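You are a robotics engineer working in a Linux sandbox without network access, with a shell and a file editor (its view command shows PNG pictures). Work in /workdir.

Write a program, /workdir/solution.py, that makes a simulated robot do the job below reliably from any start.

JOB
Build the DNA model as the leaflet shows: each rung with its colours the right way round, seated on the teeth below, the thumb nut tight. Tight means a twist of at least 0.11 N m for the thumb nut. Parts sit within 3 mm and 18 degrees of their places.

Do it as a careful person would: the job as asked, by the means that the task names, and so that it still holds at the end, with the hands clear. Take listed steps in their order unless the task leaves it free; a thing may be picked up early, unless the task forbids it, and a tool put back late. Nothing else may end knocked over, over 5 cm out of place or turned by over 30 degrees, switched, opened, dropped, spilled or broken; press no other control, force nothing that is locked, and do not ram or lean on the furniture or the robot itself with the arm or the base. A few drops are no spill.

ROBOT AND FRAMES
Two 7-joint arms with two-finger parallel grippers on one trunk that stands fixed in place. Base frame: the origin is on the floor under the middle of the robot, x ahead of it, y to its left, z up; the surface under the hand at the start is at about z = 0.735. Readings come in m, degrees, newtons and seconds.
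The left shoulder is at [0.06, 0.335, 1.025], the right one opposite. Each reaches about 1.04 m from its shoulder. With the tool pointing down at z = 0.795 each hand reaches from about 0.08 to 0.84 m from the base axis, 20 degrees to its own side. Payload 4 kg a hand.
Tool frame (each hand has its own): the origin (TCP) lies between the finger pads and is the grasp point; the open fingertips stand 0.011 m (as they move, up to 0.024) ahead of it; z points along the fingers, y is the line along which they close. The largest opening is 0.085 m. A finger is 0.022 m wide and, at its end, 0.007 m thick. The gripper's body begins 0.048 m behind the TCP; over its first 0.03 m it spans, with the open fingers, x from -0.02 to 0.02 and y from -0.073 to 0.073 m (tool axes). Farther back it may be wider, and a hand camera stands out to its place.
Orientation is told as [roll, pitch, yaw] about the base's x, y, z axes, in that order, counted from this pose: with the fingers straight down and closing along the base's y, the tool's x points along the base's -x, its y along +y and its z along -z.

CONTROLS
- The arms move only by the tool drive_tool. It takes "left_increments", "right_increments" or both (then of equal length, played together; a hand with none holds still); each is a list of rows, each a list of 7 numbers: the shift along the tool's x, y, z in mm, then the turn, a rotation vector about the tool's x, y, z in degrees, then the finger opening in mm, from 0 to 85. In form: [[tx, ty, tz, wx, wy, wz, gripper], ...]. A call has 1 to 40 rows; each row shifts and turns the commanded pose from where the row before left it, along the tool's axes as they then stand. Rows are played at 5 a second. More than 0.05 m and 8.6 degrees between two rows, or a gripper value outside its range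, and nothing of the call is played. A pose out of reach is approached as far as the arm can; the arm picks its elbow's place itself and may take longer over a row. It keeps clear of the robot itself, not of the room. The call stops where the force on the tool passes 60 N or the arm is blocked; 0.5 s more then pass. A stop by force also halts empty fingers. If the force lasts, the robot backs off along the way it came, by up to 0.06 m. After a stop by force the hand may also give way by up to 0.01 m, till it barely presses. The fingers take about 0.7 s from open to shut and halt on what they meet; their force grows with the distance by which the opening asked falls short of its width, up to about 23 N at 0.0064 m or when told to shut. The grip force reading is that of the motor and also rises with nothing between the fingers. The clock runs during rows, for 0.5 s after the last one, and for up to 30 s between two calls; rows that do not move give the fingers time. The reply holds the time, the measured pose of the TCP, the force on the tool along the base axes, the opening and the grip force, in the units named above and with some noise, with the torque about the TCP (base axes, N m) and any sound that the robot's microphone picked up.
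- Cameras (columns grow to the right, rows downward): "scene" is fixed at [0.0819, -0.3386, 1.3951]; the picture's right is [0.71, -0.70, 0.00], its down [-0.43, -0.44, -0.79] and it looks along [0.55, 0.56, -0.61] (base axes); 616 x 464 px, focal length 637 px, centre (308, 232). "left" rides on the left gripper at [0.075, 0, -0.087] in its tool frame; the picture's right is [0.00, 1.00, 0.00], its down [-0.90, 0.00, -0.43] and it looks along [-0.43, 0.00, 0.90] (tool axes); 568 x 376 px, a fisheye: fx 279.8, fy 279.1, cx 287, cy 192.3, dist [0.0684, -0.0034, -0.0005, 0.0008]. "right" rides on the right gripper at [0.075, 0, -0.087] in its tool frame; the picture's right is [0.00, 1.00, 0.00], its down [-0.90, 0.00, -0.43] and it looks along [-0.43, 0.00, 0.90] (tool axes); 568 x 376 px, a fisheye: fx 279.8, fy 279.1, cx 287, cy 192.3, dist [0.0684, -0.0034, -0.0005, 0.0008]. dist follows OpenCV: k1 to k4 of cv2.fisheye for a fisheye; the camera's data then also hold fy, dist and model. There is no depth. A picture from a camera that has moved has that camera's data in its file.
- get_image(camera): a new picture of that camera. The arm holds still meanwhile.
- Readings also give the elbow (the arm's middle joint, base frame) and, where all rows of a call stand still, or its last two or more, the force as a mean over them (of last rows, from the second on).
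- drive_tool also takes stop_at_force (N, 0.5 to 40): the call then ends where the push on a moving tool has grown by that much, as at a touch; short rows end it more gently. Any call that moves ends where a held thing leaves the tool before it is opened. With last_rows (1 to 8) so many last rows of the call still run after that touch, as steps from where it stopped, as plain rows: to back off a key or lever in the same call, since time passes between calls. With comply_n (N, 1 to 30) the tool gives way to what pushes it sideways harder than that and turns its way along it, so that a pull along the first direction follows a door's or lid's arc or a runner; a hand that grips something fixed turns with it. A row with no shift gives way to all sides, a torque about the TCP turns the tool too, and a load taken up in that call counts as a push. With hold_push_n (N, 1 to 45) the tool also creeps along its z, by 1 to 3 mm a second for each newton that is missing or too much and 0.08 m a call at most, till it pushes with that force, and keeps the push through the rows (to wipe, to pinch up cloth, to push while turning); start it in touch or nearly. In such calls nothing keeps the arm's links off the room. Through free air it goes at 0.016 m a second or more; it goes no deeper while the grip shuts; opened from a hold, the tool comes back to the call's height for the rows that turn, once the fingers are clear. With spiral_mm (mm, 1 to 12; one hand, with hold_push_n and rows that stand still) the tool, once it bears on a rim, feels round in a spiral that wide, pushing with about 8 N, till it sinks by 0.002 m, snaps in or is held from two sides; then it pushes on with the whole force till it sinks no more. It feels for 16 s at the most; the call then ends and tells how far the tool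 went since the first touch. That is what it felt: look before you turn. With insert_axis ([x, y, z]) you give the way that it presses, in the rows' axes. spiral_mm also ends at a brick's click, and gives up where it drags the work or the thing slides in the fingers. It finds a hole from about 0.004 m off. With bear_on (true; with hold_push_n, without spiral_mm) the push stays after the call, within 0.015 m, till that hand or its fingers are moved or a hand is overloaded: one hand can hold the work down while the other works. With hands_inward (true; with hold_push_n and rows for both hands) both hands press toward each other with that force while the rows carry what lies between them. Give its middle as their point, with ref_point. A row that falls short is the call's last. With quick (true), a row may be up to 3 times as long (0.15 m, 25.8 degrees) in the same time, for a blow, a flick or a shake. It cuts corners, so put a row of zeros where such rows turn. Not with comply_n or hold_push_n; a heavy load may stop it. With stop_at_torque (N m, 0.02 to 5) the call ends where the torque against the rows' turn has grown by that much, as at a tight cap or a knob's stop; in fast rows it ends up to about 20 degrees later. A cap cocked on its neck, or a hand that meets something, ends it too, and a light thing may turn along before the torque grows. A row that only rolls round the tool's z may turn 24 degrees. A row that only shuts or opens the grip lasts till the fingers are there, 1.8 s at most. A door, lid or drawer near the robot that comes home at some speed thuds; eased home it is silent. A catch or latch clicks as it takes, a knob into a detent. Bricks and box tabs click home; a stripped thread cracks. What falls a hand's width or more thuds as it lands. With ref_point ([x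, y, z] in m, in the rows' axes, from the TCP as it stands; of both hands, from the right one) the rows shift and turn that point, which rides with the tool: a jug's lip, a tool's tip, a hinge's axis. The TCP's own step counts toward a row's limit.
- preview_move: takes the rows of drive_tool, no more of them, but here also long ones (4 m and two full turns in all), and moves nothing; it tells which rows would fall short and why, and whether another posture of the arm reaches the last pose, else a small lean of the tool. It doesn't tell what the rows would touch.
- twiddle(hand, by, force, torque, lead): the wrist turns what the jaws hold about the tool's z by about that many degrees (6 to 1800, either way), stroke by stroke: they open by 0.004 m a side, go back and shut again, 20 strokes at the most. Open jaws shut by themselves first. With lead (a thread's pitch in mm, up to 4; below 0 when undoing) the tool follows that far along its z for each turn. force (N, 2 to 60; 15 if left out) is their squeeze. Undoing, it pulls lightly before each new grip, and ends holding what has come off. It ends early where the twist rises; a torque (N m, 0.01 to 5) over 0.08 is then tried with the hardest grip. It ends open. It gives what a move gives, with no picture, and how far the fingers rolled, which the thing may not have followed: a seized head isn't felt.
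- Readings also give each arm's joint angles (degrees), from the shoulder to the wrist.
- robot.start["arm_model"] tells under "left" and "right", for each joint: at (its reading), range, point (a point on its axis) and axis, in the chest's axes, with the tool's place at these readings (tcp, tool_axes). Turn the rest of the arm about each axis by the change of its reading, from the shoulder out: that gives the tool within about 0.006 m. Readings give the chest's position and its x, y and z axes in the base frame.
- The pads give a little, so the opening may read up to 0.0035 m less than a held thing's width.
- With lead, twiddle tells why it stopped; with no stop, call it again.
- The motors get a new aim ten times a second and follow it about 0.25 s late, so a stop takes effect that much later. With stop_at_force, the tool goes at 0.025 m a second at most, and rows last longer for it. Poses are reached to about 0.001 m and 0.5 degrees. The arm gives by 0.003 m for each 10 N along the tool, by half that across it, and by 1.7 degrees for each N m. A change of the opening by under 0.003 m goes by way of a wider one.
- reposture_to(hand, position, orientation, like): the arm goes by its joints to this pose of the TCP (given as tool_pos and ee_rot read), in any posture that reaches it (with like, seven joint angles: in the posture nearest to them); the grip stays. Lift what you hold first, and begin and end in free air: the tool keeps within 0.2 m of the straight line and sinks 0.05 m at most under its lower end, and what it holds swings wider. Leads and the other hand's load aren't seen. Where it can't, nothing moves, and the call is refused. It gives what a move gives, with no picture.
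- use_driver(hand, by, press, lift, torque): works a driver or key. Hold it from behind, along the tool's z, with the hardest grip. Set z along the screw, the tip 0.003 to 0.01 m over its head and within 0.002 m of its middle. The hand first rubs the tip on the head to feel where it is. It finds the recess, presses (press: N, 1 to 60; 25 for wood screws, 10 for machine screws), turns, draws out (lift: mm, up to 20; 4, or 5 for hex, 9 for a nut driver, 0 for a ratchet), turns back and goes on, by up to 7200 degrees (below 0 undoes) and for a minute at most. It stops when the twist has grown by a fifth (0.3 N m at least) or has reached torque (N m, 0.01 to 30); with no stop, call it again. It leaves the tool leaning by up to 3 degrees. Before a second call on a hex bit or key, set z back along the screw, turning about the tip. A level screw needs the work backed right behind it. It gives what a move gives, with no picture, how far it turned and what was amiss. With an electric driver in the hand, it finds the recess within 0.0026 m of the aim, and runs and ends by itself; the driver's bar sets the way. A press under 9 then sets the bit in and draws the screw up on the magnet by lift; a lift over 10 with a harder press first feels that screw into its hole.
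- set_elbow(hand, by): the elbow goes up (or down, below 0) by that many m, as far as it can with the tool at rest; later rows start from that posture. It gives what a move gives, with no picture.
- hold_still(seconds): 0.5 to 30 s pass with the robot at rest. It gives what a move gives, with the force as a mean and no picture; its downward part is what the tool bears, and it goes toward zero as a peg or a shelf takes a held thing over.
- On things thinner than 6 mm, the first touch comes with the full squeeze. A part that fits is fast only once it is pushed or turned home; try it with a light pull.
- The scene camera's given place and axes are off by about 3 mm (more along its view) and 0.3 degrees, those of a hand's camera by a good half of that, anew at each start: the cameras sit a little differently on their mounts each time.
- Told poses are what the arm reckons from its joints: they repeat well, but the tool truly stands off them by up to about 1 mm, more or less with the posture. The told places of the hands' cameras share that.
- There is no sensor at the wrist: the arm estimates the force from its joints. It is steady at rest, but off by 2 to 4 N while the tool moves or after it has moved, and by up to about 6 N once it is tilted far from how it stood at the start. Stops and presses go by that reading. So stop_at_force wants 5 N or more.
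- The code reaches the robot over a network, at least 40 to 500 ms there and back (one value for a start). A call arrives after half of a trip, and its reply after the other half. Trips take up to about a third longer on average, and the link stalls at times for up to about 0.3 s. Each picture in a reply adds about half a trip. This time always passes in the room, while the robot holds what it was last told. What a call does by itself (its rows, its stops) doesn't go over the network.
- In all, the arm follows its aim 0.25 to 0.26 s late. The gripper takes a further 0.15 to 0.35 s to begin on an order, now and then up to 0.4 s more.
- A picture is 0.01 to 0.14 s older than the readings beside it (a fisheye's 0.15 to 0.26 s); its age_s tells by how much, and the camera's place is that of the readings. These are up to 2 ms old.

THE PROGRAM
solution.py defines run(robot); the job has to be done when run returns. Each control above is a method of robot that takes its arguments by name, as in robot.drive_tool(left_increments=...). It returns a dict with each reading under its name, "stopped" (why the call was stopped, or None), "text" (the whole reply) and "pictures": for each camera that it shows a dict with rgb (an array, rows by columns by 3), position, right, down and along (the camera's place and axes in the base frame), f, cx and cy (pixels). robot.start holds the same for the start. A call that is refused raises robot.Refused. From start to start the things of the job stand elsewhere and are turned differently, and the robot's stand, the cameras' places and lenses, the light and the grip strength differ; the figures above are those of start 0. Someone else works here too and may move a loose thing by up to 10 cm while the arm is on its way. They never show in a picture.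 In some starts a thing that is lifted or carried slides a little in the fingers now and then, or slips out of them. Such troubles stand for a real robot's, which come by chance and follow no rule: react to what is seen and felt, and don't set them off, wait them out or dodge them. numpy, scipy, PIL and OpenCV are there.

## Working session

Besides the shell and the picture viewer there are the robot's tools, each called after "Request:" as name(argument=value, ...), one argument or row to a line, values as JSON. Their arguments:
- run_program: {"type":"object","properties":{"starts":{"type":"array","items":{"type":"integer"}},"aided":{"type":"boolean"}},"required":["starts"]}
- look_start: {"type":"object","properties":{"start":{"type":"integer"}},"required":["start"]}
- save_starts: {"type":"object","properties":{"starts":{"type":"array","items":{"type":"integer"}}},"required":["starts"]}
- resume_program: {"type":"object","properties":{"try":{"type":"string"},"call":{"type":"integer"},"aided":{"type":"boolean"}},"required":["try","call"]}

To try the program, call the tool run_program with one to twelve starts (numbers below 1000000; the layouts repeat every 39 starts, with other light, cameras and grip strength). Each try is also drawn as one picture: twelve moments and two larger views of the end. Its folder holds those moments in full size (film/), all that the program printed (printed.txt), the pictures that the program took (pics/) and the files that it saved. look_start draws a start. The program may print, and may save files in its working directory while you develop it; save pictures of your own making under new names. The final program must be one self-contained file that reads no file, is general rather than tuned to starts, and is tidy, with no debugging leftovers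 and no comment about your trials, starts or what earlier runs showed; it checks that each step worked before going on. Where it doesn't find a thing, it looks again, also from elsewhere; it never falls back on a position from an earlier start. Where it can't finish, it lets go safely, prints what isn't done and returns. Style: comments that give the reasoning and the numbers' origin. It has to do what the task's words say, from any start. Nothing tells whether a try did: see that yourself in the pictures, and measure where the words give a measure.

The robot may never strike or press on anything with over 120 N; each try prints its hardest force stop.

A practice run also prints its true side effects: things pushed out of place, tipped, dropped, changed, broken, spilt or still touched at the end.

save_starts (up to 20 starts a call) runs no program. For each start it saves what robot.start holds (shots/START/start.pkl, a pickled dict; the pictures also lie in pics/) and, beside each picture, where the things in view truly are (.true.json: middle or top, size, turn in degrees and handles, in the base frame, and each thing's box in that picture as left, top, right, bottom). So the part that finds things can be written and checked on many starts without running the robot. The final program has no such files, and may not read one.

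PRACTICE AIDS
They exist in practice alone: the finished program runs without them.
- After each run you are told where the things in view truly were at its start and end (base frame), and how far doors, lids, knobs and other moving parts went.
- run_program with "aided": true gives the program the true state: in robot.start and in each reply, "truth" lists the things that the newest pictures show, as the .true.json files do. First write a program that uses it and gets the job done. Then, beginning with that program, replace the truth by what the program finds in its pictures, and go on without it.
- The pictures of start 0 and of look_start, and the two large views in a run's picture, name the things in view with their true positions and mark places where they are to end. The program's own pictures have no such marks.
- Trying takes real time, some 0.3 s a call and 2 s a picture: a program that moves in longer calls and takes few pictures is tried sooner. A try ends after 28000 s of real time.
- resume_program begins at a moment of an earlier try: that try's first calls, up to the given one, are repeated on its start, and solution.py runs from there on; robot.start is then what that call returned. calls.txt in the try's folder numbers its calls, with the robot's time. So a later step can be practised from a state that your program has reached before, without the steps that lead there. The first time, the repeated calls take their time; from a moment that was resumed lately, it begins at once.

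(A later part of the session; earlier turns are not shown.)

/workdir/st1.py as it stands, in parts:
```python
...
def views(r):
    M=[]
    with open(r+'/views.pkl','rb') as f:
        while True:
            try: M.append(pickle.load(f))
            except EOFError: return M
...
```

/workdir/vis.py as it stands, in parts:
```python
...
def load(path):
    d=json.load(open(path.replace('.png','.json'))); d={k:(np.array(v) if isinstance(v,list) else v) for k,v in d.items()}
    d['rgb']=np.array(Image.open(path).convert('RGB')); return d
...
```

```bash
cd /workdir && grep -n "def way_to_base" -A42 src/f_plan.py; grep -n "def turner" -A22 src/f_plan.py; sed -n 286,314p src/g_job.py
```

```text
271:def way_to_base(scene, hand):
272-    """The path to the base's rim, from the hand's own side and between the ends of the lowest rungs."""
273-    obstacles = scene.obstacles()
274-    off_base = np.linalg.norm((obstacles - scene.stand.p)[:, :2], axis=1) > BASE_R + 0.001
275-    obstacles = obstacles[off_base | (obstacles[:, 2] > scene.stand.p[2] + BASE_H + 0.001)]
276-    options = []
277-    for side, lean in product(range(40, 171, 10), (36, 45, 54)):
278-        frame = level(scene.stand.p + BASE_H * UP, side * hand.side)
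279-        # The pads' corner lands 56 mm from the rod: 5 mm inside the bevel of the rim.
280-        tool = frame @ grip_at(0.045 + 0.005 * lean / LEAN, 0, lean, 0)
281-        out = tool.shifted(frame.R @ (0.05, 0, 0.04))
282-        entry = out.at_height(SAFE_Z).shifted(0.04 * unit((hand.shoulder - out.p) * (1, 1, 0)))
283-        path = [entry, out, tool.shifted(0.007 * UP), tool]
284-        merit = min(hand.ease(path), clearance(along(path, 0.03, 8), 0.0, obstacles) / 0.012)
285-        options.append((merit - abs(side - 110) / 400, path))
286-    merit, path = max(options, key=lambda option: option[0])
287-    log("base merit", merit)  #dbg
288-    if merit < -0.15:
289-        raise Setback("the other hand cannot get at the stand's base")
290-    return path
123:def turner(hands, stand):
124-    """The ease, the hand and the grip for turning the nut: upright, and with joint 7 free to turn both ways."""
125-    goal, options = goal_for(stand, NUT_STEP), []
126-    for hand in hands:
127-        grip = min(all_round(NUT_GRIPS[0]), key=lambda side: abs(hand.posture(goal @ side)[1]))
128-        options.append((seat_ease(hand, goal @ grip), hand, grip))
129-    return max(options, key=lambda option: option[0])
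130-
131-
132-def way_to(hand, thing, grip, obstacles, enough=0.8):
133-    """The best way to a grip. Its merit is the least of the arm's ease and the spare gap round the hand in 12 mm."""
134-    tool, opening = thing.pose @ grip, opening_for(thing)
135-    above = tool.shifted(0.025 * UP)
136-    hover = above.shifted(-0.04 * tool.R[:, 2])
137-    near = [tool, above, hover @ Pose(0.035 * Y), hover, hover @ Pose(-0.035 * Y)]
138-    merit = min(enough, hand.ease(near)) if lowest_point(tool, opening) > TABLE + 0.0005 else -1
139-    if merit > 0:
140-        merit = min(merit, (clearance(near, opening, obstacles) - 0.001) / 0.012)
141-    best = Way(-np.inf, hand, thing, grip, None)
142-    # Far out, the arm can only come up by drawing in towards its shoulder.
143-    for back in (0, 0.08, 0.16) if merit > 0 else ():
144-        entry = hover.at_height(SAFE_Z).shifted(back * unit((hand.shoulder - hover.p) * (1, 1, 0)))
145-        rising = between(hover, entry, 0.03, 8)
                rise = self.scene.stand.p[2] + ROD_H + under + 0.002 - goal.p[2]
                self.come_down_to(hand, seated.shifted(rise * UP))
                start = hand.pose
                # Landing on the rod's end instead, the arm gives 3 mm for each 10 N and presses with under 20 N.
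                self.on_rod = True
                hand.move(start.shifted(-depth * UP), pace=0.002, rest=1)
                log("poke", poke * 1000, ((hand.pose.p - start.p) * 1000).round(1), hand.read("force"))  #dbg
                hand.check_grip()
                if start.p[2] - hand.pose.p[2] > depth - 0.0025:
                    return seated
                hand.go(hand.pose.shifted(0.014 * UP), pace=0.01)
                self.on_rod = False
        raise Setback("the part does not go on the rod")

    def lower(self, hand, seated):
        """Slides the held rung down the rod, trimming the line as it goes, and lets go on the seat."""
        catches = 0
        while hand.pose.p[2] > seated.p[2] + 0.01:
            # The hub can catch where the rod's metal stud ends. It is then lifted and led down a little to one side.
            aside = turn(UP, 135 * catches) @ X * 0.0008 * bool(catches)
            pose = seated.shifted(aside).at_height(max(seated.p[2] + 0.007, hand.pose.p[2] - 0.06))
            if not hand.move(pose, pace=0.005, stop_at_force=12) or hand.pose.p[2] > pose.p[2] + 0.003:
                catches += 1
                log("catch", eul(hand.pose), hand.read("force"))  #dbg
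                hand.check_grip()
                if catches > 8:
                    raise Setback("the rung does not slide down the rod")
                hand.move(hand.pose.shifted(0.004 * UP))
        hand.go(seated.shifted(-0.0005 * UP), pace=0.002, rest=1)
```

```bash
cd /workdir && ls runs/027_start4 | head -50; ls runs/027_start4/pics | tail -8; cat src/dbg.py; cat src/c_view.py
```

```text
calls.txt
film
film.png
log.txt
pics
printed.txt
solution.py
views.pkl
576_left.json
576_left.png
578_left.json
578_left.png
603_left.json
603_left.png
605_left.json
605_left.png


import pickle, time
np.set_printoptions(precision=4, suppress=True, linewidth=200)
NOW = [0.0]
def log(*a):
    with open('log.txt', 'a') as f: print('%6.1f' % NOW[0], *[round(float(x), 4) if isinstance(x, (float, np.floating)) else x for x in a], file=f)
COUNT = [0]
def keep(view, hand):
    COUNT[0] += 1
    with open('views.pkl', 'ab') as f:
        pickle.dump(dict(n=COUNT[0], t=NOW[0], lens={k: v for k, v in view.lens.items() if k != 'rgb'}, sum=int(np.asarray(view.lens['rgb']).sum()), opening=hand.width, err=hand.mount_error, wood=hand.wood, hand=hand.name, reading=hand.read('tool_pos'), truth=TRUTH[0]), f)
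TRUTH = [None]
def eul(P): return np.r_[P.p * 1000, Rotation.from_matrix(P.R).as_euler('xyz', degrees=True)].round(1).tolist()
def true_near(p):
    if not TRUTH[0]: return ''
    t = min(TRUTH[0], key=lambda t: np.linalg.norm(np.array(t['centre']) - p))
    return 'TRUE %s d=%s yaw %s tilt %s' % (t['name'][:9], ((p - t['centre']) * 1000).round(1).tolist(), t.get('yaw'), t.get('tilt'))
def swivel_log(h):
    t = h.pose; w = t.p - h.links[2] * t.R[:, 2]; a = unit(w - h.shoulder); up = unit(UP - a * a[2]); e = h.read('elbow') - h.shoulder
    s = np.degrees(np.arctan2(-h.side * np.cross(a, up) @ e, up @ e))
    if s < -10 or s > 70: log('swivel', h.name, round(s), h.read('elbow'), h.read('joint angles'))


# ---------------------------------------------------------------- pictures

# Shares of red and blue in a pixel, after the picture has been divided by the
# colour of the table's wood; that takes out the lamp and the camera's cast.
HUES = dict(red=(0.60, 0.205), green=(0.18, 0.31), blue=(0.13, 0.62), yellow=(0.47, 0.11),
            white=(0.30, 0.37), board=(0.263, 0.415), wood=(0.335, 0.33))


def likeness(rgb, colour):
    """How well pixels fit a named colour, from 0 to 1."""
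    light = rgb.mean(-1)
    if colour == "any":
        return np.ones_like(light)
    hue = rgb[..., ::2] / (3 * light[..., None] + 1e-3)
    off = hue - np.float32(HUES["white"])
    if colour == "black":
        return np.clip((0.72 - light) / 0.25, 0, 1) * np.clip((0.14 - np.linalg.norm(off, axis=-1)) / 0.04, 0, 1)
    if colour in ("white", "board", "wood"):
        width = 0.055 if colour == "white" else 0.025
        miss = np.linalg.norm(hue - np.float32(HUES[colour]), axis=-1) / width
        return np.exp(-miss ** 4) * np.clip((light - (0.4 if colour != "board" else 0.2)) / 0.15, 0, 1)
    # Gloss and blur move a paint's hue along the line towards white.
    line = np.float32(HUES[colour]) - np.float32(HUES["white"])
    depth = off @ line / (line @ line)
    aside = np.linalg.norm(off - depth[..., None] * line, axis=-1)
    return np.clip((depth - 0.35) / 0.3, 0, 1) * np.exp(-(aside / 0.06) ** 4) * np.clip(light / 0.06 - 1, 0, 1)


class View:
    """A fisheye picture of a hand's camera, with the hand itself masked out."""

    def __init__(self, picture, opening, mount_error=(0, 0, 0), wood=(1, 1, 1)):
        self.lens = picture
        u, _, vt = np.linalg.svd(np.array([picture["right"], picture["down"], picture["along"]]))
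        self.axes = u @ vt
        self.tool = tool = Pose(picture["position"], self.axes.T) @ CAMERA.inverse()
        self.eye = np.array(picture["position"]) + tool.R @ mount_error
        self.pixel = 1 / picture["f"]
        self.rgb = np.asarray(picture["rgb"], np.float32) / np.float32(wood)
        self.clear = np.ones(self.rgb.shape[:2], np.uint8)
        self.clear[[0, 1, -2, -1]] = self.clear[:, [0, 1, -2, -1]] = 0
        if opening is not None:
            self.hide(placed(jaw_parts(opening), tool))

    def riding(self):
        """The same picture placed in the tool's frame, for what the hand holds."""
        view = copy(self)
        view.eye, view.axes = self.tool.inverse().apply(self.eye), self.axes @ self.tool.R
        return view

    def hide(self, parts):
        for part in parts:
            starts, ends, _ = silhouette(part, self.eye)
            points = along_edges(starts, ends, 0.001)[0]
            cv2.fillPoly(self.clear, [np.round(self.project(points)).astype(np.int32)], 0)

    def project(self, points):
        lens = self.lens
        q = (points - self.eye) @ self.axes.T
        r = np.hypot(q[..., 0], q[..., 1]) + 1e-12
        t = np.minimum(np.arctan2(r, q[..., 2]), 1.5)
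        scale = t * np.polyval([*lens["dist"][::-1], 1], t * t) / r
        return np.stack([lens["cx"] + lens["f"] * scale * q[..., 0],
                         lens["cy"] + lens["fy"] * scale * q[..., 1]], -1).astype(np.float32)

    def sample(self, points):
        """Colours at a 2-D array of points, and which of them the camera can see."""
        uv = self.project(points)
        return (cv2.remap(self.rgb, uv, None, cv2.INTER_LINEAR),
                cv2.remap(self.clear, uv, None, cv2.INTER_NEAREST) > 0)


def find_edges(view, colour, points, normals, reach):
    """Where that colour ends along each normal: offsets in pixels, and how clear each edge is.

    Points that the camera cannot see get a clearness of -1.
    """
    steps = np.arange(-reach - 3, reach + 3.1, 0.5)
    size = view.pixel * np.linalg.norm(points - view.eye, axis=1)
    rgb, seen = view.sample(points[:, None] + (normals * size[:, None])[:, None] * steps[:, None])
    slope = np.linalg.norm(gaussian_filter1d(rgb, 1.5, axis=1, order=1), axis=-1)
    like = likeness(rgb, colour)
    # Columns 6..-6 are the places searched; the colour is judged 2.5 pixels to either side.
    here, before, after = slope[:, 6:-6], slope[:, 5:-7], slope[:, 7:-5]
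    score = like[:, 1:-11] * here / (here + 0.03) * (here >= before) * (here > after)
    if colour != "any":
        score *= 1 - 0.8 * like[:, 11:-1]
    score *= seen[:, 1:-11] & seen[:, 11:-1]
    best = np.argmax(score / (1 + 0.5 * (steps[6:-6] / reach) ** 2), axis=1)
    at = np.arange(len(points)), best
    peak = 0.25 * (after[at] - before[at]) / np.maximum(2 * here[at] - before[at] - after[at], 1e-6)
    middle = len(steps) // 2
    visible = seen[:, middle - 5] & seen[:, middle + 5]
    return steps[6:-6][best] + np.clip(peak, -0.25, 0.25), np.where(visible, score[at], -1.0)


def fit(views, parts, pose, freedom, others=(), reaches=(10, 7, 4, 3, 2, 2)):
    """Moves a model till its outline lies on the edges in all views.

    freedom tells how far it may be off: three shifts and three turns in its
    own axes. others are parts in the base frame that can hide it. Returns the
    pose and the share of the outline that was found where it should be.
    """
    prior = 1 / np.maximum(np.r_[freedom[:3], np.radians(freedom[3:])], 1e-7) ** 2
    moved = np.zeros(6)
    for reach in reaches:
        rows, offsets, clear = [], [], []
        for view in views:
            for colour, points, normals in outline(placed(parts, pose) + list(others), view.eye, view.pixel):
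                offset, clearness = find_edges(view, colour, points, normals, reach)
                size = view.pixel * np.linalg.norm(points - view.eye, axis=1, keepdims=True)
                row = np.c_[normals @ pose.R, np.cross(points - pose.p, normals) @ pose.R] / size
                keep = clearness >= 0
                rows.append(row[keep])
                offsets.append(offset[keep])
                clear.append(clearness[keep])
        if sum(map(len, rows)) < 15:
            return pose, 0.0
        rows, offsets, clear = np.vstack(rows), np.concatenate(offsets), np.concatenate(clear)
        step = np.zeros(6)
        for spread in np.geomspace(reach, max(0.5, reach / 6), 5):
            # Neighbouring points share their errors, so each counts for only a quarter.
            weight = 0.25 * clear / (1 + ((offsets - rows @ step) / spread) ** 2) ** 2
            step = np.linalg.solve(rows.T @ (rows * weight[:, None]) + np.diag(prior),
                                   rows.T @ (weight * offsets) - prior * moved)
        pose = pose @ Pose(step[:3], Rotation.from_rotvec(step[3:]).as_matrix())
        moved += step
    return pose, float(np.mean((np.abs(offsets - rows @ step) < 1.2) & (clear > 0.1)))


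def mount_error(picture, opening, wood):
    """How far the camera sits off its told place, from where it sees its own pads."""
    parts = pad_parts(opening) + jaw_parts(opening)[:-2]
    view = View(picture, None, wood=wood)
    pads, _ = fit([view], parts, view.tool, (0.003, 0.003, 0.003, 0, 0, 0))
    return (view.tool.p - pads.p) @ view.tool.R
```

```bash
cd /workdir && python -c "
from PIL import Image
import glob
fs=sorted(glob.glob('runs/027_start4/pics/*.png'))[-4:]
ims=[Image.open(f).convert('RGB') for f in fs]
W,H=ims[0].size
o=Image.new('RGB',(2*W,2*H))
for i,im in enumerate(ims): o.paste(im,((i%2)*W,(i//2)*H))
o.save('v/a.png')"; cat chk.py | head -60; cat ds.py | head -40
```

```text
import numpy as np
SEQ="RYGBBRYGGYR"
def wrap(a): return (a+180)%360-180
def check(name,s0,s,rungs,nut):
    rungs=sorted(rungs,key=lambda r:r[3]); ok=len(rungs)==11; ya=[];xy=[];dz=[]
    for k,(kind,x,y,z,yaw) in enumerate(rungs):
        ok&=(kind=='g')==(SEQ[k] in 'RG')
        ya.append(wrap(yaw-s[2]-34.3*k-(180 if SEQ[k] in 'GB' else 0))); xy.append(np.hypot(x-s[0],y-s[1])); dz.append(z-.7765-.015*k)
    print(name,'colours',ok,'yaw err',np.round(ya).astype(int),'xy %.1f dz %.1f'%(max(xy)*1e3,max(np.abs(dz))*1e3),'nut z',nut[2],'nut xy %.1f'%(1e3*np.hypot(nut[0]-s[0],nut[1]-s[1])),'stand moved %.0f mm %.0f deg'%(1e3*np.hypot(s[0]-s0[0],s[1]-s0[1]),wrap(s[2]-s0[2])))
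D={
252:((.68,.15,78),(.681,.15,77),"g .682 .15 .807 -33;b .682 .15 .866 -74;g .682 .15 .881 140;b .681 .15 .911 27;b .682 .15 .822 2;g .682 .15 .926 62;b .682 .15 .792 112;g .681 .149 .896 174;g .682 .15 .851 -109;b .682 .15 .836 36;g .682 .15 .777 78",(.681,.15,.943)),
257:((.726,.238,123),(.708,.228,124),"g .709 .228 .807 11;b .709 .228 .866 -31;g .708 .228 .851 -65;b .709 .228 .822 46;b .708 .228 .911 71;g .708 .228 .896 -142;b .709 .228 .792 157;g .709 .228 .777 123;g .708 .228 .926 106;b .708 .228 .836 80;g .708 .228 .881 -176",(.708,.228,.943)),
258:((.545,.141,-50),(.545,.141,-50),"g .545 .141 .777 -50;b .545 .141 .866 162;g .545 .141 .926 -63;b .545 .141 .792 -14;b .545 .141 .911 -98;g .546 .141 .881 15;b .545 .141 .821 -124;g .545 .141 .851 127;g .545 .141 .806 -159;b .545 .141 .836 -88;g .546 .141 .896 49",(.545,.141,.943)),
259:((.442,.084,39),(.439,.089,-16),"g .439 .09 .776 -17;b .439 .089 .911 -74;g .439 .089 .881 37;b .439 .089 .836 -64;b .439 .089 .791 16;g .439 .089 .896 72;b .439 .089 .866 -178;g .439 .089 .806 -131;g .439 .089 .926 -40;b .439 .089 .821 -97;g .439 .089 .851 149",(.439,.089,.942)),
261:((.636,.033,167),(.637,.033,167),"g .637 .032 .777 167;b .637 .033 .836 125;g .637 .033 .881 -130;b .637 .032 .792 -159;b .637 .033 .911 116;g .637 .032 .926 151;b .637 .033 .866 15;g .637 .033 .851 -20;g .637 .033 .896 -97;b .637 .033 .821 90;g .637 .033 .807 56",(.637,.033,.943)),
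263:((.658,.148,180),(.658,.148,180),"g .658 .148 .776 180;b .658 .148 .911 131;g .658 .148 .896 -84;b .658 .148 .836 138;b .658 .148 .866 28;g .658 .148 .806 69;b .658 .148 .791 -146;g .658 .148 .851 -7;g .658 .148 .881 -119;b .658 .148 .821 104;g .658 .148 .926 164",(.658,.148,.943)),
264:((.573,.193,66),(.573,.193,66),"g .573 .193 .777 66;b .573 .193 .866 -87;g .573 .193 .896 164;b .573 .193 .792 100;b .573 .193 .911 19;g .573 .193 .851 -122;b .573 .193 .836 23;g .573 .193 .881 128;g .573 .193 .926 54;b .573 .193 .822 -11;g .573 .193 .807 -46",(.573,.193,.943)),
265:((.686,.139,-71),(.687,.138,-71),"g .687 .138 .777 -71;b .687 .138 .911 -121;g .687 .138 .896 24;b .687 .138 .836 -113;b .687 .138 .866 136;g .687 .138 .881 -10;b .687 .138 .821 -147;g .687 .138 .807 178;g .686 .138 .926 -86;b .687 .138 .792 -36;g .687 .138 .851 101",(.687,.138,.943)),
266:((.682,.079,95),(.672,.097,92),"g .672 .097 .777 92;b .672 .097 .911 42;g .672 .097 .896 -172;b .672 .097 .866 -59;b .672 .097 .836 52;g .672 .097 .881 154;b .673 .097 .792 126;g .672 .097 .926 76;g .672 .097 .851 -93;b .672 .097 .821 17;g .672 .097 .806 -18",(.672,.097,.943)),
268:((.681,.087,126),(.672,.108,126),"g .672 .108 .777 126;b .672 .108 .911 73;g .672 .108 .926 108;b .672 .108 .821 49;b .672 .108 .836 83;g .672 .108 .896 -141;b .672 .108 .866 -28;g .672 .108 .851 -63;g .672 .108 .881 -175;b .672 .108 .792 160;g .672 .108 .807 15",(.672,.108,.943)),
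269:((.507,.15,60),(.509,.148,58),"g .51 .148 .777 58;b .509 .148 .911 4;g .509 .148 .926 38;b .509 .148 .822 -21;b .509 .148 .866 -98;g .51 .148 .807 -55;b .51 .148 .792 92;g .51 .148 .896 150;g .509 .148 .851 -133;b .509 .148 .836 14;g .509 .148 .881 116",(.509,.148,.943)),
271:((.601,.14,126),(.601,.136,121),"g .601 .136 .777 121;b .601 .137 .911 71;g .601 .137 .896 -143;b .601 .137 .836 78;b .601 .137 .866 -32;g .602 .136 .807 10;b .602 .137 .792 155;g .601 .137 .881 -177;g .601 .137 .851 -67;b .602 .137 .822 44;g .601 .137 .926 105",(.601,.136,.943)),
}
if __name__=='__main__':
  for n,(s0,s,r,nut) in D.items():
    check(n,s0,s,[(e.split()[0],*map(float,e.split()[1:])) for e in r.split(';')],nut)
import pickle,glob,numpy as np
from vis import *
def looks(run):
    out=[]
    for f in sorted(glob.glob(f'runs/{run}/look*.pkl')):
        r=pickle.load(open(f,'rb')); c=list(r['pictures'])[0]; d=r['pictures'][c]
        d={k:(np.array(v) if isinstance(v,list) else v) for k,v in d.items()}
        d['tag']=f.split('/')[-1][4:-4]; d['truth']=r.get('truth'); d['state']=r['state']; d['hand']=c
        out.append(d)
    return out
```

View /workdir/v/a.png

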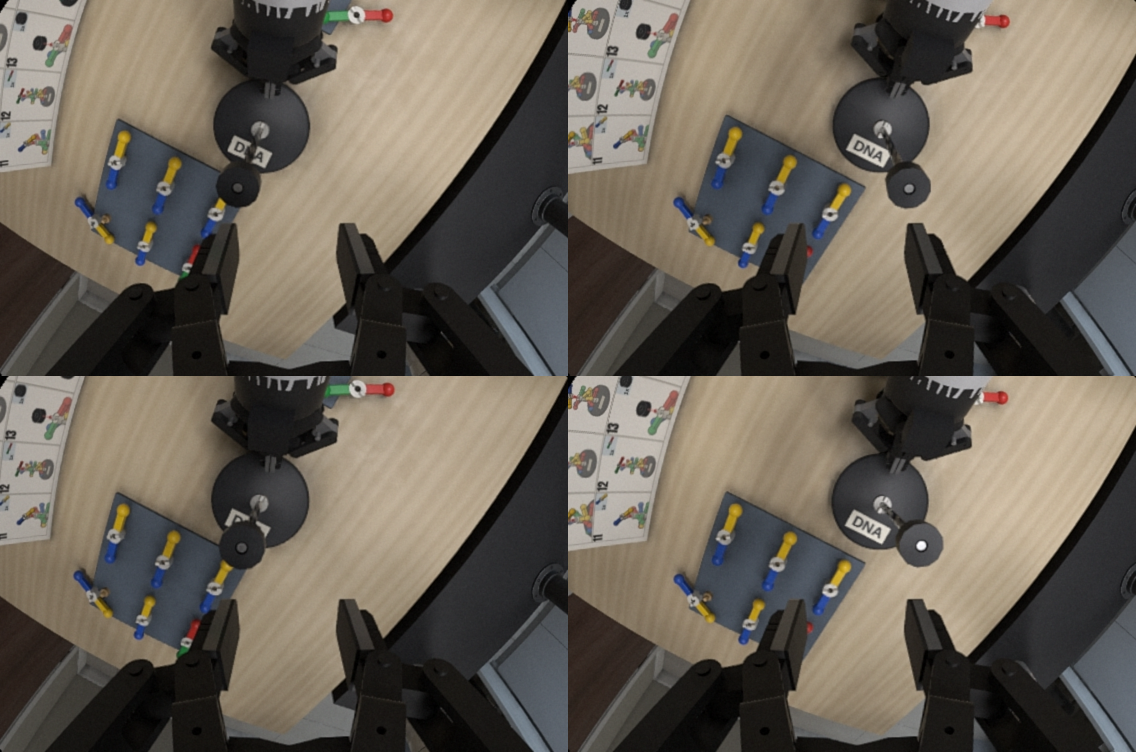

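```bash
cd /workdir && python -c "
import pickle,numpy as np
for s in (4,3,2):
  f=open(f'runs/027_start{s}/views.pkl','rb'); V=[]
  while True:
    try: V.append(pickle.load(f))
    except EOFError: break
  for v in V[-60:]:
    if v['n']>V[-1]['n']-8: print(s,v['n'],round(v['t']),np.round(v['reading'],4),[{k:t[k] for k in t if k in('centre','yaw','tilt')} for t in v['truth'] or [] if 'stand' in t['name'] or 'nut' in t['name']])
"; grep -n "BASE_R\|BASE_H" src/b_models.py src/a_geom.py; grep -n "def stand_parts" -B2 -A16 src/b_models.py; grep -n "def grip_at" -A12 src/f_plan.py; tail -40 runs/027_start4/calls.txt | cut -c1-200
```

```text
4 25 783 [0.4573 0.1436 1.0286] [{'centre': [0.487, 0.162, 0.842], 'yaw': -172.0, 'tilt': 0}, {'centre': [0.487, 0.162, 0.944], 'yaw': -132.0, 'tilt': 0}]
4 26 785 [0.5171 0.179  1.028 ] [{'centre': [0.487, 0.162, 0.842], 'yaw': -172.0, 'tilt': 0}, {'centre': [0.487, 0.162, 0.944], 'yaw': -132.0, 'tilt': 0}]
4 27 940 [0.4578 0.1444 1.028 ] [{'centre': [0.491, 0.163, 0.843], 'yaw': -177.0, 'tilt': 1}, {'centre': [0.491, 0.162, 0.943], 'yaw': -66.0, 'tilt': 1}]
4 28 942 [0.5183 0.1798 1.0287] [{'centre': [0.491, 0.164, 0.842], 'yaw': -177.0, 'tilt': 1}, {'centre': [0.491, 0.163, 0.943], 'yaw': -66.0, 'tilt': 1}]
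4 29 945 [0.462  0.1455 1.0297] [{'centre': [0.491, 0.163, 0.843], 'yaw': -177.0, 'tilt': 1}, {'centre': [0.491, 0.162, 0.943], 'yaw': -66.0, 'tilt': 1}]
4 30 947 [0.5213 0.1812 1.0284] [{'centre': [0.491, 0.164, 0.842], 'yaw': -177.0, 'tilt': 0}, {'centre': [0.491, 0.163, 0.943], 'yaw': -66.0, 'tilt': 0}]
4 31 984 [0.4605 0.1463 1.028 ] [{'centre': [0.492, 0.158, 0.845], 'yaw': -178.0, 'tilt': 4}, {'centre': [0.492, 0.15, 0.945], 'yaw': -67.0, 'tilt': 4}]
4 32 987 [0.5222 0.1815 1.03  ] [{'centre': [0.492, 0.158, 0.845], 'yaw': -178.0, 'tilt': 4}, {'centre': [0.492, 0.151, 0.945], 'yaw': -67.0, 'tilt': 4}]
3 23 487 [0.613  0.0751 1.0288] [{'centre': [0.631, 0.105, 0.842], 'yaw': 175.0, 'tilt': 0}, {'centre': [0.631, 0.105, 0.945], 'yaw': 97.0, 'tilt': 0}]
3 24 488 [0.6482 0.1356 1.0284] [{'centre': [0.631, 0.105, 0.842], 'yaw': 175.0, 'tilt': 0}, {'centre': [0.631, 0.105, 0.945], 'yaw': 97.0, 'tilt': 0}]
3 25 596 [0.6138 0.075  1.0283] [{'centre': [0.632, 0.105, 0.842], 'yaw': 173.0, 'tilt': 0}, {'centre': [0.632, 0.105, 0.943], 'yaw': -62.0, 'tilt': 0}]
3 26 597 [0.6485 0.1362 1.0291] [{'centre': [0.632, 0.105, 0.842], 'yaw': 173.0, 'tilt': 0}, {'centre': [0.632, 0.105, 0.943], 'yaw': -62.0, 'tilt': 0}]
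3 27 599 [0.6144 0.0739 1.029 ] [{'centre': [0.632, 0.105, 0.842], 'yaw': 173.0, 'tilt': 0}, {'centre': [0.632, 0.105, 0.943], 'yaw': -62.0, 'tilt': 0}]
3 28 600 [0.6491 0.1347 1.0286] [{'centre': [0.632, 0.105, 0.842], 'yaw': 173.0, 'tilt': 0}, {'centre': [0.632, 0.105, 0.943], 'yaw': -62.0, 'tilt': 0}]
3 29 630 [0.6143 0.0737 1.029 ] [{'centre': [0.633, 0.101, 0.842], 'yaw': 168.0, 'tilt': 0}, {'centre': [0.633, 0.101, 0.943], 'yaw': -67.0, 'tilt': 0}]
3 30 631 [0.6497 0.1343 1.0286] [{'centre': [0.633, 0.101, 0.842], 'yaw': 168.0, 'tilt': 0}, {'centre': [0.633, 0.101, 0.943], 'yaw': -67.0, 'tilt': 0}]
2 31 586 [0.5572 0.1146 1.029 ] [{'centre': [0.573, 0.144, 0.842], 'yaw': -20.0, 'tilt': 0}, {'centre': [0.573, 0.144, 0.945], 'yaw': 89.0, 'tilt': 0}]
2 32 588 [0.5913 0.1748 1.0291] [{'centre': [0.573, 0.144, 0.842], 'yaw': -20.0, 'tilt': 0}, {'centre': [0.573, 0.144, 0.945], 'yaw': 89.0, 'tilt': 0}]
2 33 739 [0.5567 0.1145 1.0292] [{'centre': [0.574, 0.144, 0.842], 'yaw': -20.0, 'tilt': 0}, {'centre': [0.574, 0.144, 0.943], 'yaw': 113.0, 'tilt': 0}]
2 34 741 [0.5922 0.1747 1.0292] [{'centre': [0.574, 0.144, 0.842], 'yaw': -20.0, 'tilt': 0}, {'centre': [0.574, 0.144, 0.943], 'yaw': 113.0, 'tilt': 0}]
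2 35 743 [0.5576 0.114  1.03  ] [{'centre': [0.574, 0.144, 0.842], 'yaw': -20.0, 'tilt': 0}, {'centre': [0.574, 0.144, 0.943], 'yaw': 113.0, 'tilt': 0}]
2 36 745 [0.5929 0.1747 1.0301] [{'centre': [0.574, 0.144, 0.842], 'yaw': -20.0, 'tilt': 0}, {'centre': [0.574, 0.144, 0.943], 'yaw': 113.0, 'tilt': 0}]
2 37 777 [0.5583 0.1127 1.0295] [{'centre': [0.575, 0.143, 0.842], 'yaw': -22.0, 'tilt': 0}, {'centre': [0.575, 0.143, 0.943], 'yaw': 111.0, 'tilt': 0}]
2 38 779 [0.5925 0.1747 1.0293] [{'centre': [0.575, 0.143, 0.842], 'yaw': -22.0, 'tilt': 0}, {'centre': [0.575, 0.143, 0.943], 'yaw': 111.0, 'tilt': 0}]
src/b_models.py:15:BASE_R, BASE_H, SEAT_H = 0.065, 0.019, 0.032
src/b_models.py:38:STAND_PARTS = [Part(np.vstack([disc(BASE_R - 0.0003, 0, BASE_H - 0.0035), disc(BASE_R - 0.0038, BASE_H)]), "black", -3),
src/b_models.py:39:               Part(box((-0.0285, 0.0285), (-0.0484, -0.0236), [BASE_H]), "white", -2),
src/b_models.py:40:               Part(disc(HUB_R, BASE_H, SEAT_H), "white", -1)]
18:def grip_at(place, side, lean, depth):
19-    """Closes across the x axis at that place, leaning to that side, the pads' lowest corner that deep."""
20-    R = pointing_down((0, 0, 0), 0, lean).R
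21-    corner = np.array([0.011 - 0.005 * lean / LEAN, 0, -depth]) if lean >= 0 else np.array([-0.009, 0, -depth])
22-    return level(place * X, side) @ Pose(corner - R @ [0.011 if lean >= 0 else -0.011, 0, 0.024], R)
23-
24-
25-# On a hub the pads stop 2.5 mm above its base. They are turned by 8 degrees so
26-# that they miss the teeth's corners, which would else twist the rung that far.
27-RUNG_GRIPS = [grip_at(0, side - 8, LEAN, 0.007) for side in (0, 180)]
28-# The nut has twelve flats. On it the pads stop 3.5 mm above its base.
29-NUT_GRIPS = [grip_at(0, 0, lean, 0.0037) for lean in (0, 18, 36)]
30-
521 940.2 s get_image
522 942.1 s drive_tool
523 942.6 s get_image
524 944.6 s drive_tool
525 945.1 s get_image
526 947.1 s drive_tool
527 947.6 s get_image
528 949.3 s drive_tool
529 950.7 s drive_tool
530 951.9 s drive_tool
531 953.0 s drive_tool
532 955.8 s drive_tool
533 957.8 s drive_tool
534 959.1 s drive_tool
535 960.4 s drive_tool
536 961.8 s hold_still
537 963.3 s hold_still
538 964.7 s hold_still
539 966.2 s hold_still
540 967.6 s hold_still
541 969.1 s hold_still
542 970.7 s drive_tool
543 972.1 s hold_still
544 973.6 s hold_still
545 975.0 s hold_still
546 976.5 s hold_still
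547 977.9 s hold_still
548 979.4 s hold_still
549 982.5 s drive_tool
550 984.3 s drive_tool
551 984.7 s get_image
552 986.7 s drive_tool
553 987.1 s get_image
554 987.9 s preview_move
555 991.9 s drive_tool
556 993.1 s drive_tool
557 996.4 s drive_tool
558 996.8 s preview_move
559 1002.1 s drive_tool
560 1009.1 s reposture_to
```

```bash
cd /workdir && sed -n 1,122p src/f_plan.py; grep -n "class Scene" -A95 src/d_scene.py
```

```text
# ---------------------------------------------------------------- choosing a grip

# A grip is the tool's pose in a thing's frame. A way leads to it: from the safe
# height, through a pose to look from and one just above the grip, to the grip.
Way = namedtuple("Way", "merit hand thing grip path")
NUT_STEP = len(SEQUENCE)
ROD_TOP = TABLE + ROD_H
# Leaning by 32 degrees, the hand's body just misses the rod at the lowest seat; 36 leaves 7 mm.
LEAN = 36
# A thing that is rolled by up to this much is righted by turning the hand as it sets it down.
MOST_ROLL = 45
# What a hand carries reaches this far from the thing's middle.
LOAD_R = 0.055


def grip_at(place, side, lean, depth):
    """Closes across the x axis at that place, leaning to that side, the pads' lowest corner that deep."""
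    R = pointing_down((0, 0, 0), 0, lean).R
    corner = np.array([0.011 - 0.005 * lean / LEAN, 0, -depth]) if lean >= 0 else np.array([-0.009, 0, -depth])
    return level(place * X, side) @ Pose(corner - R @ [0.011 if lean >= 0 else -0.011, 0, 0.024], R)


# On a hub the pads stop 2.5 mm above its base. They are turned by 8 degrees so
# that they miss the teeth's corners, which would else twist the rung that far.
RUNG_GRIPS = [grip_at(0, side - 8, LEAN, 0.007) for side in (0, 180)]
# The nut has twelve flats. On it the pads stop 3.5 mm above its base.
NUT_GRIPS = [grip_at(0, 0, lean, 0.0037) for lean in (0, 18, 36)]


def all_round(grip):
    """A grip on the nut, and the same grip on each of its other flats."""
    return [level((0, 0, 0), side) @ grip for side in range(0, 360, 30)]


def opening_for(thing):
    """9 mm to spare on either side."""
    return 0.047 if thing.name == "nut" else 0.04


def ball_grip(place, lean):
    """The ball's middle lies 6 mm inside the pads' end and, with a lean, 6 mm inside their lower edge."""
    R = pointing_down((0, 0, 0), 0, lean).R
    return Pose(place * X - R @ (0.005 * np.sign(lean), 0, 0.018), R)


def moving_grips(thing):
    """Yields grips that are good enough to move a thing, each with its drawback."""
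    if thing.name == "nut":
        # Standing on its rim, it is taken from the side from which a swing of the hand lays it flat.
        for side, grip in product([270] if thing.roll else range(0, 360, 45), NUT_GRIPS):
            yield level((0, 0, 0), side) @ grip, 0
        return
    # The hub is the surest hold on a rung that is not rolled. A ball fits the pads at any
    # roll. The bar is hardly longer than a pad is wide, so it allows of little lean.
    square = abs(thing.roll) <= 10
    for side, (lean, roll) in product((0, 180), ((0, 0), (18, 0), (36, 0), (-15, 0), (0, 10), (0, -10))):
        frame, drawback = Pose(R=turn(UP, side) @ turn(X, roll)), abs(lean) / 600 + abs(roll) / 100
        yield frame @ grip_at(0, 0, lean, 0.006), drawback + (0 if square else 0.15)
        for end in (1, -1):
            yield frame @ ball_grip(end * BALL_AT, lean), drawback + (0.12 if square else 0)
            if lean < 30:
                yield frame @ grip_at(end * 0.023, 0, lean, 0.006), drawback + (0.05 if square else 0.2)


def tight_grips(thing):
    """Yields weaker grips for a thing beside a peg, a board's edge or the stand: shallow ones, and skew ones."""
    for lean in (0, 18, 36, 50):
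        # The pads' lowest corner takes the top 4.5 mm of a hub or the nut, right at its middle.
        corner, drawback = 0.005 * lean / LEAN - 0.009 if lean else 0, 0.3 + lean / 500
        if thing.name == "nut":
            for side in (255, 270, 285) if thing.roll else range(0, 360, 15):
                yield level((0, 0, 0), side) @ grip_at(corner, 0, lean, -0.002), drawback
            continue
        # A pad that is skew by up to 20 degrees meets the hub or a ball about as soon as the bar.
        for side in (-20, 0, 20, 160, 180, 200):
            yield level((0, 0, 0), side) @ grip_at(corner, 0, lean, -0.001), drawback
            for end in (1, -1):
                yield level(end * BALL_AT * X, side) @ ball_grip(0, lean).shifted(0.002 * UP), drawback


def name_for(step):
    if step == NUT_STEP:
        return "nut"
    return SEQUENCE[step] if SEQUENCE[step] in ("red", "yellow") else PARTNER[SEQUENCE[step]]


def goal_for(stand, step):
    """Where the part of that step belongs."""
    if step == NUT_STEP:
        return level(stand.apply((SEAT_H + step * PITCH + 0.004 + NUT_H / 2) * UP))
    return stand @ seat(step) @ level((0, 0, 0), 0 if SEQUENCE[step] == name_for(step) else 180)


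def over_rod(hand, tool):
    """For a tool pose on the stand: where the hand comes in, and where it looks from."""
    return hand.drawn_in(tool.at_height(SAFE_Z)), hand.drawn_in(tool.at_height(SAFE_Z - 0.02))


def seat_ease(hand, tool):
    """The ease of coming over the rod, looking from both sides and going down to this tool pose."""
    entry, over = over_rod(hand, tool)
    return hand.ease([entry, over @ Pose(0.04 * Y), over @ Pose(-0.04 * Y), tool.at_height(SAFE_Z - 0.022), tool])


def fitters(hands, stand, step):
    """Each hand and grip for fitting the part of that step, with the ease it would have on the stand."""
    goal = goal_for(stand, step)
    if step < NUT_STEP:
        return [(seat_ease(hand, goal @ grip), hand, grip) for hand in hands for grip in RUNG_GRIPS]
    # The nut may go on at any heading, so the side from which it was taken does not matter on the rod.
    eases = [(seat_ease(hand, goal @ best_side(hand, goal, grip)), hand, grip) for hand in hands for grip in NUT_GRIPS]
    return [(ease, hand, side) for ease, hand, grip in eases for side in all_round(grip)]


def best_side(hand, goal, grip):
    """That grip on the nut from the side that suits the arm on the rod and keeps joint 7 off its ends."""
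    return max(all_round(grip), key=lambda side: min(seat_ease(hand, goal @ side), 0.4)
               - abs(hand.posture(goal @ side)[1]) / 1000)


259:class Scene:
260-    """What a survey shows: the parts, the points to keep clear of, and the free table."""
261-
262-    def __init__(self, views, built, heights):
263-        self.plan = plan = Plan(views)
264-        self.built = built
265-        self.stand = find_stand(plan, built)
266-        if self.stand is None:
267-            return
268-        # A fallen rung may lie on the base, so the base is only hidden for the search for the nut.
269-        for view in views:
270-            view.hide(placed(model_parts(built)[2:], self.stand))
271-        rungs = find_rungs(plan, heights)
272-        for view in views:
273-            view.hide(placed(STAND_PARTS, self.stand))
274-        self.boards = boards = list(find_boards(plan))
275-        self.things = [self.resting(thing) for thing in rungs + find_nut(plan)
276-                       if np.linalg.norm((thing.pose.p - self.stand.p)[:2]) > 0.018]
277-        wood, white, anything = plan.maps(TABLE, "wood", "white", "any")
278-        self.front = plan.xy[np.argmax(np.mean(wood > 0.35, axis=1) > 0.4), 0, 0]
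279-        # Cells that the model hides in every view count as bare, but only next to it.
280-        bare = (wood > 0.35) | ((anything < 0.5) & plan.near(self.stand.p, 0.15))
281-        known = plan.near(self.stand.p, BASE_R + 0.02)
282-        for pose in boards:
283-            known |= np.abs((plan.xy - pose.p[:2]) @ pose.R[:2, :2]).max(-1) < BOARD_HALF + 0.012
284-        for thing in self.things:
285-            known |= plan.near(thing.pose.p, 0.075)
286-        free = ~opened(~bare, 0.003) & ~plan.near(self.stand.p, BASE_R + 0.01)
287-        self.room = cv2.distanceTransform(np.uint8(np.pad(free, 1)), cv2.DIST_L2, 5)[1:-1, 1:-1] * CELL
288-        self.fixed = np.vstack([pose.apply(BOARD_POINTS) for pose in boards] + [
289-            self.clutter(opened(~bare & ~known & (anything > 0.5), 0.008)),
290-            self.leaflet(opened((white > 0.6) & ~bare, 0.004))])
291-
292-    def resting(self, thing):
293-        """The thing, raised where its measured height would sink it into the table or a board."""
294-        points = thing.points
295-        floor = np.full(len(points), TABLE)
296-        for pose in self.boards:
297-            floor[np.abs(pose.inverse().apply(points)[:, :2]).max(1) < BOARD_HALF - 0.005] += BOARD_H
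298-        return thing._replace(pose=thing.pose.shifted(max(0, (floor - points[:, 2]).max() - 0.0005) * UP))
299-
300-    def clutter(self, mask):
301-        """Unknown things are taken to be as high as the folded clothes, 45 mm."""
302-        xy = self.plan.xy[::3, ::3][mask[::3, ::3]]
303-        return np.vstack([np.c_[xy, np.full(len(xy), TABLE + h)] for h in (0.015, 0.03, 0.045)])
304-
305-    def leaflet(self, white):
306-        """The leaflet rises from the near edge of its white sheet, 0.265 high and leaning back by 29 degrees."""
307-        points = [np.zeros((0, 3))]
308-        for region in regions(white & self.plan.near(np.array([0.95, 0.15]), 0.42), 0.01):
309-            columns = np.flatnonzero(region.any(0))[::3]
310-            foot = np.c_[self.plan.xy[region.argmax(0)[columns], columns], np.full(len(columns), TABLE)]
311-            points += [foot + h * np.array([0.55, 0, 1]) for h in np.arange(0, 0.266, 0.006)]
312-        return np.vstack(points)
313-
314-    def obstacles(self, but=None, stand=True):
315-        """Points on everything but the thing that is to be touched."""
316-        clouds = [self.fixed] + [thing.points for thing in self.things if thing is not but]
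317-        return np.vstack(clouds + [self.stand.apply(model_points(self.built))] * stand)
```

```bash
cd /workdir && sed -n 1,131p src/b_models.py; sed -n 146,270p src/f_plan.py
```

```text
# ---------------------------------------------------------------- the things
# The table's height is given. The kit's sizes are measured in pictures of its parts.

TABLE = 0.735
# A rung is a white hub on a bar with a ball at each end. Its heights count from the bar's middle.
BALL_AT, BALL_R = 0.042, 0.0091
HUB_R, HUB_UNDER, HUB_OVER = 0.011, 0.0095, 0.0055
PARTNER = dict(red="green", green="red", yellow="blue", blue="yellow")
# Each hub's teeth turn the next rung by this much: 10.5 rungs to a full turn, as in real DNA.
TWIST = 34.3
PITCH = HUB_UNDER + HUB_OVER
# The stand: a black base with a label, a collar for the first rung, and a rod that ends in a threaded stud.
BASE_R, BASE_H, SEAT_H = 0.065, 0.019, 0.032
ROD_R, ROD_H, STUD_H = 0.0039, 0.2135, 0.0205
NUT_R, NUT_H = 0.0145, 0.0144
# The leaflet's order from the bottom up. It gives the colour of the strand that
# starts at the right as one faces the label; that is the stand's +x, the label its -y.
SEQUENCE = ("red", "yellow", "green", "blue", "blue", "red", "yellow", "green", "green", "yellow", "red")

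TEETH = Part(box((-0.0105, 0.0105), (-0.003, 0.003), (HUB_OVER, 0.0095)) @ turn(UP, 90 + TWIST).T, None)


def rung_parts(colour):
    """A rung about its middle, with that colour's end on +x and its teeth on +z."""
    parts = [Part(disc(HUB_R, -HUB_UNDER, HUB_OVER), "white"), TEETH]
    for side, paint in ((1, colour), (-1, PARTNER[colour])):
        parts.append(Part(np.array([side * BALL_AT * X]), paint, radius=BALL_R))
        parts.append(Part(box((side * 0.009, side * 0.036), (-0.0055, 0.0055), (-0.0042, 0.0042)), paint))
    return parts


def rod_part(start, layer):
    return Part(np.vstack([disc(ROD_R, start, ROD_H - 0.001), disc(ROD_R - 0.001, ROD_H)]), "any", layer)


STAND_PARTS = [Part(np.vstack([disc(BASE_R - 0.0003, 0, BASE_H - 0.0035), disc(BASE_R - 0.0038, BASE_H)]), "black", -3),
               Part(box((-0.0285, 0.0285), (-0.0484, -0.0236), [BASE_H]), "white", -2),
               Part(disc(HUB_R, BASE_H, SEAT_H), "white", -1)]
NUT_PARTS = [Part(disc(NUT_R, -NUT_H / 2, NUT_H / 2), "black")]


def seat(step):
    """Where the rung of that step belongs on the stand; its +x end has the leaflet's colour."""
    return level([0, 0, SEAT_H + step * PITCH + HUB_UNDER], step * TWIST)


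def model_parts(built):
    """The stand with so many rungs on it."""
    parts = STAND_PARTS + [rod_part(SEAT_H + built * PITCH, built)]
    for step in range(built):
        parts += placed(rung_parts(SEQUENCE[step]), seat(step), layer=step)
    return parts


@lru_cache(None)
def model_points(built):
    return surface(model_parts(built), 0.006)


# The rungs come on square boards with six pegs each, which the fingers have to miss.
BOARD_HALF, BOARD_H = 0.115, 0.008
PEGS = box((-0.062, 0.062), (-0.085, 0, 0.085), [0])
BOARD_POINTS = np.vstack([box(*[np.linspace(-BOARD_HALF, BOARD_HALF, 58)] * 2, [BOARD_H])] + [
    peg + surface([Part(disc(0.007, BOARD_H, 0.016, sides=12), None), Part(disc(0.003, 0.016, 0.025, sides=8), None)])
    for peg in PEGS])
RUNG_POINTS, NUT_POINTS = surface(rung_parts("red")), surface(NUT_PARTS)

# The camera's given place and axes in the tool's frame; it looks along [-0.43, 0, 0.90].
CAMERA = Pose([0.075, 0, -0.087], turn(Y, -25.47) @ turn(UP, 90))


def tip_ahead(opening):
    """The fingers swing on links: their tips stand 0.024 ahead of the TCP shut, 0.011 open."""
    return np.interp(opening, (0.0, 0.022, 0.04, 0.06, 0.085), (0.0243, 0.024, 0.0225, 0.0192, 0.011))


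def pad_parts(opening):
    """The two pads as the hand's camera sees them, with their rounded corners."""
    faces, tip = opening / 2 + np.array([0.0004, 0.007]), tip_ahead(opening) + 0.0008
    return [Part(np.vstack([box((-0.011, 0.011), side * faces, (tip - 0.0375, tip - 0.0032)),
                            box((-0.0078, 0.0078), side * faces, [tip])]), "black") for side in (1, -1)]


def jaw_parts(opening):
    """The pads, fingers, links and palm in the tool's frame, from the given sizes and pictures of the hand."""
    w, tip = opening / 2, tip_ahead(opening)
    knuckle = np.interp(opening, (0.02, 0.085), (0.066, 0.075))
    finger = np.vstack([box((-0.0075, 0.0075), (w + 0.007, w + 0.008), [tip - 0.001]),
                        box((-0.0085, 0.0085), (w + 0.007, w + 0.015), (tip - 0.016, tip - 0.04))])
    link = np.vstack([box((-0.0185, 0.0185), (w + 0.001, w + 0.014), (tip - 0.04, tip - 0.05)),
                      box((-0.0195, 0.0195), (0.005, 0.025), [-0.075])])
    lever = np.vstack([box((-0.012, 0.012), (w + 0.005, w + 0.034), (tip - 0.046, tip - 0.056)),
                       box((-0.012, 0.012), (knuckle - 0.015, knuckle), (-0.068, -0.09))])
    shapes = [corners * (1, side, 1) for corners in (finger, link, lever) for side in (1, -1)]
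    shapes.append(box((-0.016, 0.016), (-0.03, 0.03), (-0.098, -0.05)))
    return [Part(corners, None) for corners in shapes + [pad.corners for pad in pad_parts(opening)]]


# Behind the jaws: the camera on its bracket, a box opposite it, a second housing, and the wrist.
WRIST_SHAPES = [np.vstack([box((0.065, 0.097), (-0.016, 0.016), (-0.116, -0.082)),
                           box([0.04], (-0.01, 0.01), [-0.12])]),
                box((-0.056, -0.03), (-0.02, 0.02), (-0.12, -0.081)),
                box((0, 0.08), (-0.048, 0.048), (-0.175, -0.133)),
                box((-0.02, 0.02), (-0.043, 0.043), (-0.1, -0.07)),
                disc(0.043, -0.098, -0.2, sides=8),
                disc(0.055, -0.2, -0.37, sides=8)]


@lru_cache(None)
def hand_hulls(opening):
    return [ConvexHull(corners) for corners in [part.corners for part in jaw_parts(opening)] + WRIST_SHAPES]


def clearance(tools, opening, obstacles, enough=0.03):
    """The least gap between the hand, at any of these poses, and the obstacles; counted up to enough."""
    gap = enough
    for tool in tools:
        local = tool.inverse().apply(obstacles)
        local = local[np.abs(local[:, 1]) < 0.08 + enough]
        local = local[(np.abs(local[:, 0] - 0.02) < 0.08 + enough) & (local[:, 2] < 0.025 + enough)]
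        for hull in hand_hulls(opening):
            near = local[((local > hull.min_bound - gap) & (local < hull.max_bound + gap)).all(1)]
            if len(near):
                gap = min(gap, (near @ hull.equations[:, :3].T + hull.equations[:, 3]).max(1).min())
    return gap


def lowest_point(tool, opening):
    return min(tool.apply(hull.points)[:, 2].min() for hull in hand_hulls(opening))
        load = min(np.linalg.norm(obstacles - (pose @ grip.inverse()).p, axis=1).min() for pose in rising[1:])
        slope = min(hand.ease([entry]) + 0.1, clearance(rising, opening, obstacles) / 0.015 - 0.3,
                    (load - LOAD_R) / 0.015 if back else 1)
        if min(merit, slope) > best.merit:
            best = Way(min(merit, slope), hand, thing, grip, [entry, hover, above, tool])
        if slope >= merit:
            break
    return best


def alike(a, b):
    """Whether the hand can step from one pose to the other without a new trip and a new look."""
    return np.linalg.norm(a.p - b.p) < 0.035 and np.abs(a.R - b.R).max() < 0.35


def righted(goal, thing):
    """The frame of a held thing as it is set down at the goal. Off its rim, the nut falls flat from 45 degrees."""
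    roll = thing.roll if abs(thing.roll) <= MOST_ROLL else MOST_ROLL * (thing.name == "nut" and thing.roll == 90)
    return goal @ Pose(R=turn(X, -roll))


def way_to_free_table(scene, hand, thing, grip, takers):
    """The way to set a held thing down on bare table, where a hand can take it with the grip for fitting."""
    height = TABLE + (NUT_H / 2 if thing.name == "nut" else HUB_UNDER)
    takers = takers[::4] if thing.name == "nut" else takers
    places = []
    for inward, y in product(np.arange(0.11, 0.4, 0.04), np.arange(-0.2, 0.52, 0.05)):
        point = np.array([scene.front + inward, y, height])
        room = scene.room[scene.plan.cell(point)]
        for heading in range(0, 360, 30) if room > 0.075 else ():
            goal = level(point, heading)
            ease = min(hand.ease([righted(goal, thing) @ grip]),
                       max(other.ease([goal @ hold]) for other, hold in takers))
            # Away from the table's edge, a part that slips as it is lifted stays on the table.
            places.append((min(ease, 0.8) + room + 3 * min(inward, 0.19), goal))
    obstacles = scene.obstacles(but=thing)
    best = Way(0, hand, thing, grip, None)
    for _, goal in sorted(places, key=lambda place: -place[0])[:60]:
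        held = thing._replace(pose=righted(goal, thing))
        lowest = min(held.points[:, 2].min(), lowest_point(held.pose @ grip, opening_for(thing)) - 0.001)
        way = way_to(hand, held._replace(pose=held.pose.shifted((TABLE - lowest) * UP)), grip, obstacles)
        if way.merit > best.merit:
            retake = max(way_to(other, thing._replace(pose=goal), hold, obstacles).merit for other, hold in takers)
            best = max(best, way._replace(merit=min(way.merit, max(retake, 0.01))), key=lambda option: option.merit)
        if best.merit > 0.6:
            break
    return best


def meetings(scene, load, taker):
    """How the other hand can take a rolled part from its upper side; best first.

    Each entry holds the taker's grip and, for both hands, a pose 80 mm back and the pose at the part.
    """
    hold, opening = Pose(R=turn(X, -load.thing.roll)) @ load.grip, opening_for(load.thing)
    giver = hold.apply(surface([Part(hull.points, None) for hull in hand_hulls(opening)], 0.005))
    grips = [(grip, drawback) for grip, drawback in moving_grips(load.thing._replace(roll=0))
             if clearance([grip], opening, giver) > 0.008]
    # In front of the trunk and beside the stand, so high that a hand on its side clears the rod by 25 mm.
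    place = scene.front + 0.2, scene.stand.p[1] - 0.17, 1.05
    options = []
    for heading, roll in product(range(0, 360, 20), range(-90, 91, 15)):
        part = level(place, heading) @ Pose(R=turn(X, roll))
        for grip, drawback in grips:
            tools = {load.hand: part @ hold, taker: part @ grip}
            paths = {hand: [tool @ Pose(-0.08 * UP), tool] for hand, tool in tools.items()}
            # Each hand points in from its own side, and neither points upward.
            facing = -sum(hand.side * path[1].R[1, 2] for hand, path in paths.items())
            if facing > 0.6 and all(path[1].R[2, 2] < 0.2 for path in paths.values()):
                ease = min(0.6, facing - 0.5, *(hand.ease(path) for hand, path in paths.items()))
                options.append((ease - drawback, grip, paths))
    return [option[1:] for option in sorted(options, key=lambda option: -option[0])]


def stand_ease(hands, stand, built):
    """The ease of the hardest step that is still to do."""
    rungs = [max(ease for ease, _, _ in fitters(hands, stand, step)) for step in range(built, NUT_STEP)]
    return min(rungs + [turner(hands, stand)[0]])


def free_shifts(scene, but=None):
    """Yields the shifts by which the stand can be moved without touching anything."""
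    obstacles = scene.obstacles(but, stand=False)[:, :2]
    yield np.zeros(3)
    for way in disc(1, 0, sides=12):
        for far in (0.022, 0.044, 0.066, 0.088):
            if np.linalg.norm(obstacles - (scene.stand.p + far * way)[:2], axis=1).min() < BASE_R + 0.006:
                break
            yield far * way


def better_place(scene, hands):
    """The shortest free shift of the stand that lets the arms do all the steps with ease."""
    def worth(shift):
        return min(stand_ease(hands, scene.stand.shifted(shift), scene.built), 0.15) - np.linalg.norm(shift)
    return max(free_shifts(scene), key=worth)


def place_away_from(scene, hands, thing):
    """The shortest free shift that puts the stand 0.16 m from a thing, which leaves a hand room between them."""
    def worth(shift):
        stand = scene.stand.shifted(shift)
        return (min(np.linalg.norm(stand.p - thing.pose.p), 0.16) - 0.1 * np.linalg.norm(shift)
                + min(stand_ease(hands, stand, scene.built), 0.08))
    return max(free_shifts(scene, but=thing), key=worth)


def clear_low(scene, path, grip):
    """Whether a loaded hand passes the tall things, the stand and the leaflet, by 30 mm on this path."""
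    obstacles = scene.obstacles()
    tall, poses = obstacles[obstacles[:, 2] > TABLE + 0.05], along(path, 0.03, 15)
    load = min(np.linalg.norm(tall - (pose @ grip.inverse()).p, axis=1).min() for pose in poses)
    return min(clearance(poses, 0.04, tall), load - LOAD_R) >= 0.03


def path_at_rod(hand, tool):
    """The path to a tool pose on the stand, where nothing else is near."""
    above = tool.shifted(0.025 * UP)
    hover = above.shifted(-0.04 * tool.R[:, 2])
    # Drawing in is only safe once the fingers are over the rod's end.
    if hover.p[2] > ROD_TOP + 0.03:
        hover = hand.drawn_in(hover)
    return [hand.drawn_in(hover.at_height(max(SAFE_Z, hover.p[2]))), hover, above, tool]
```

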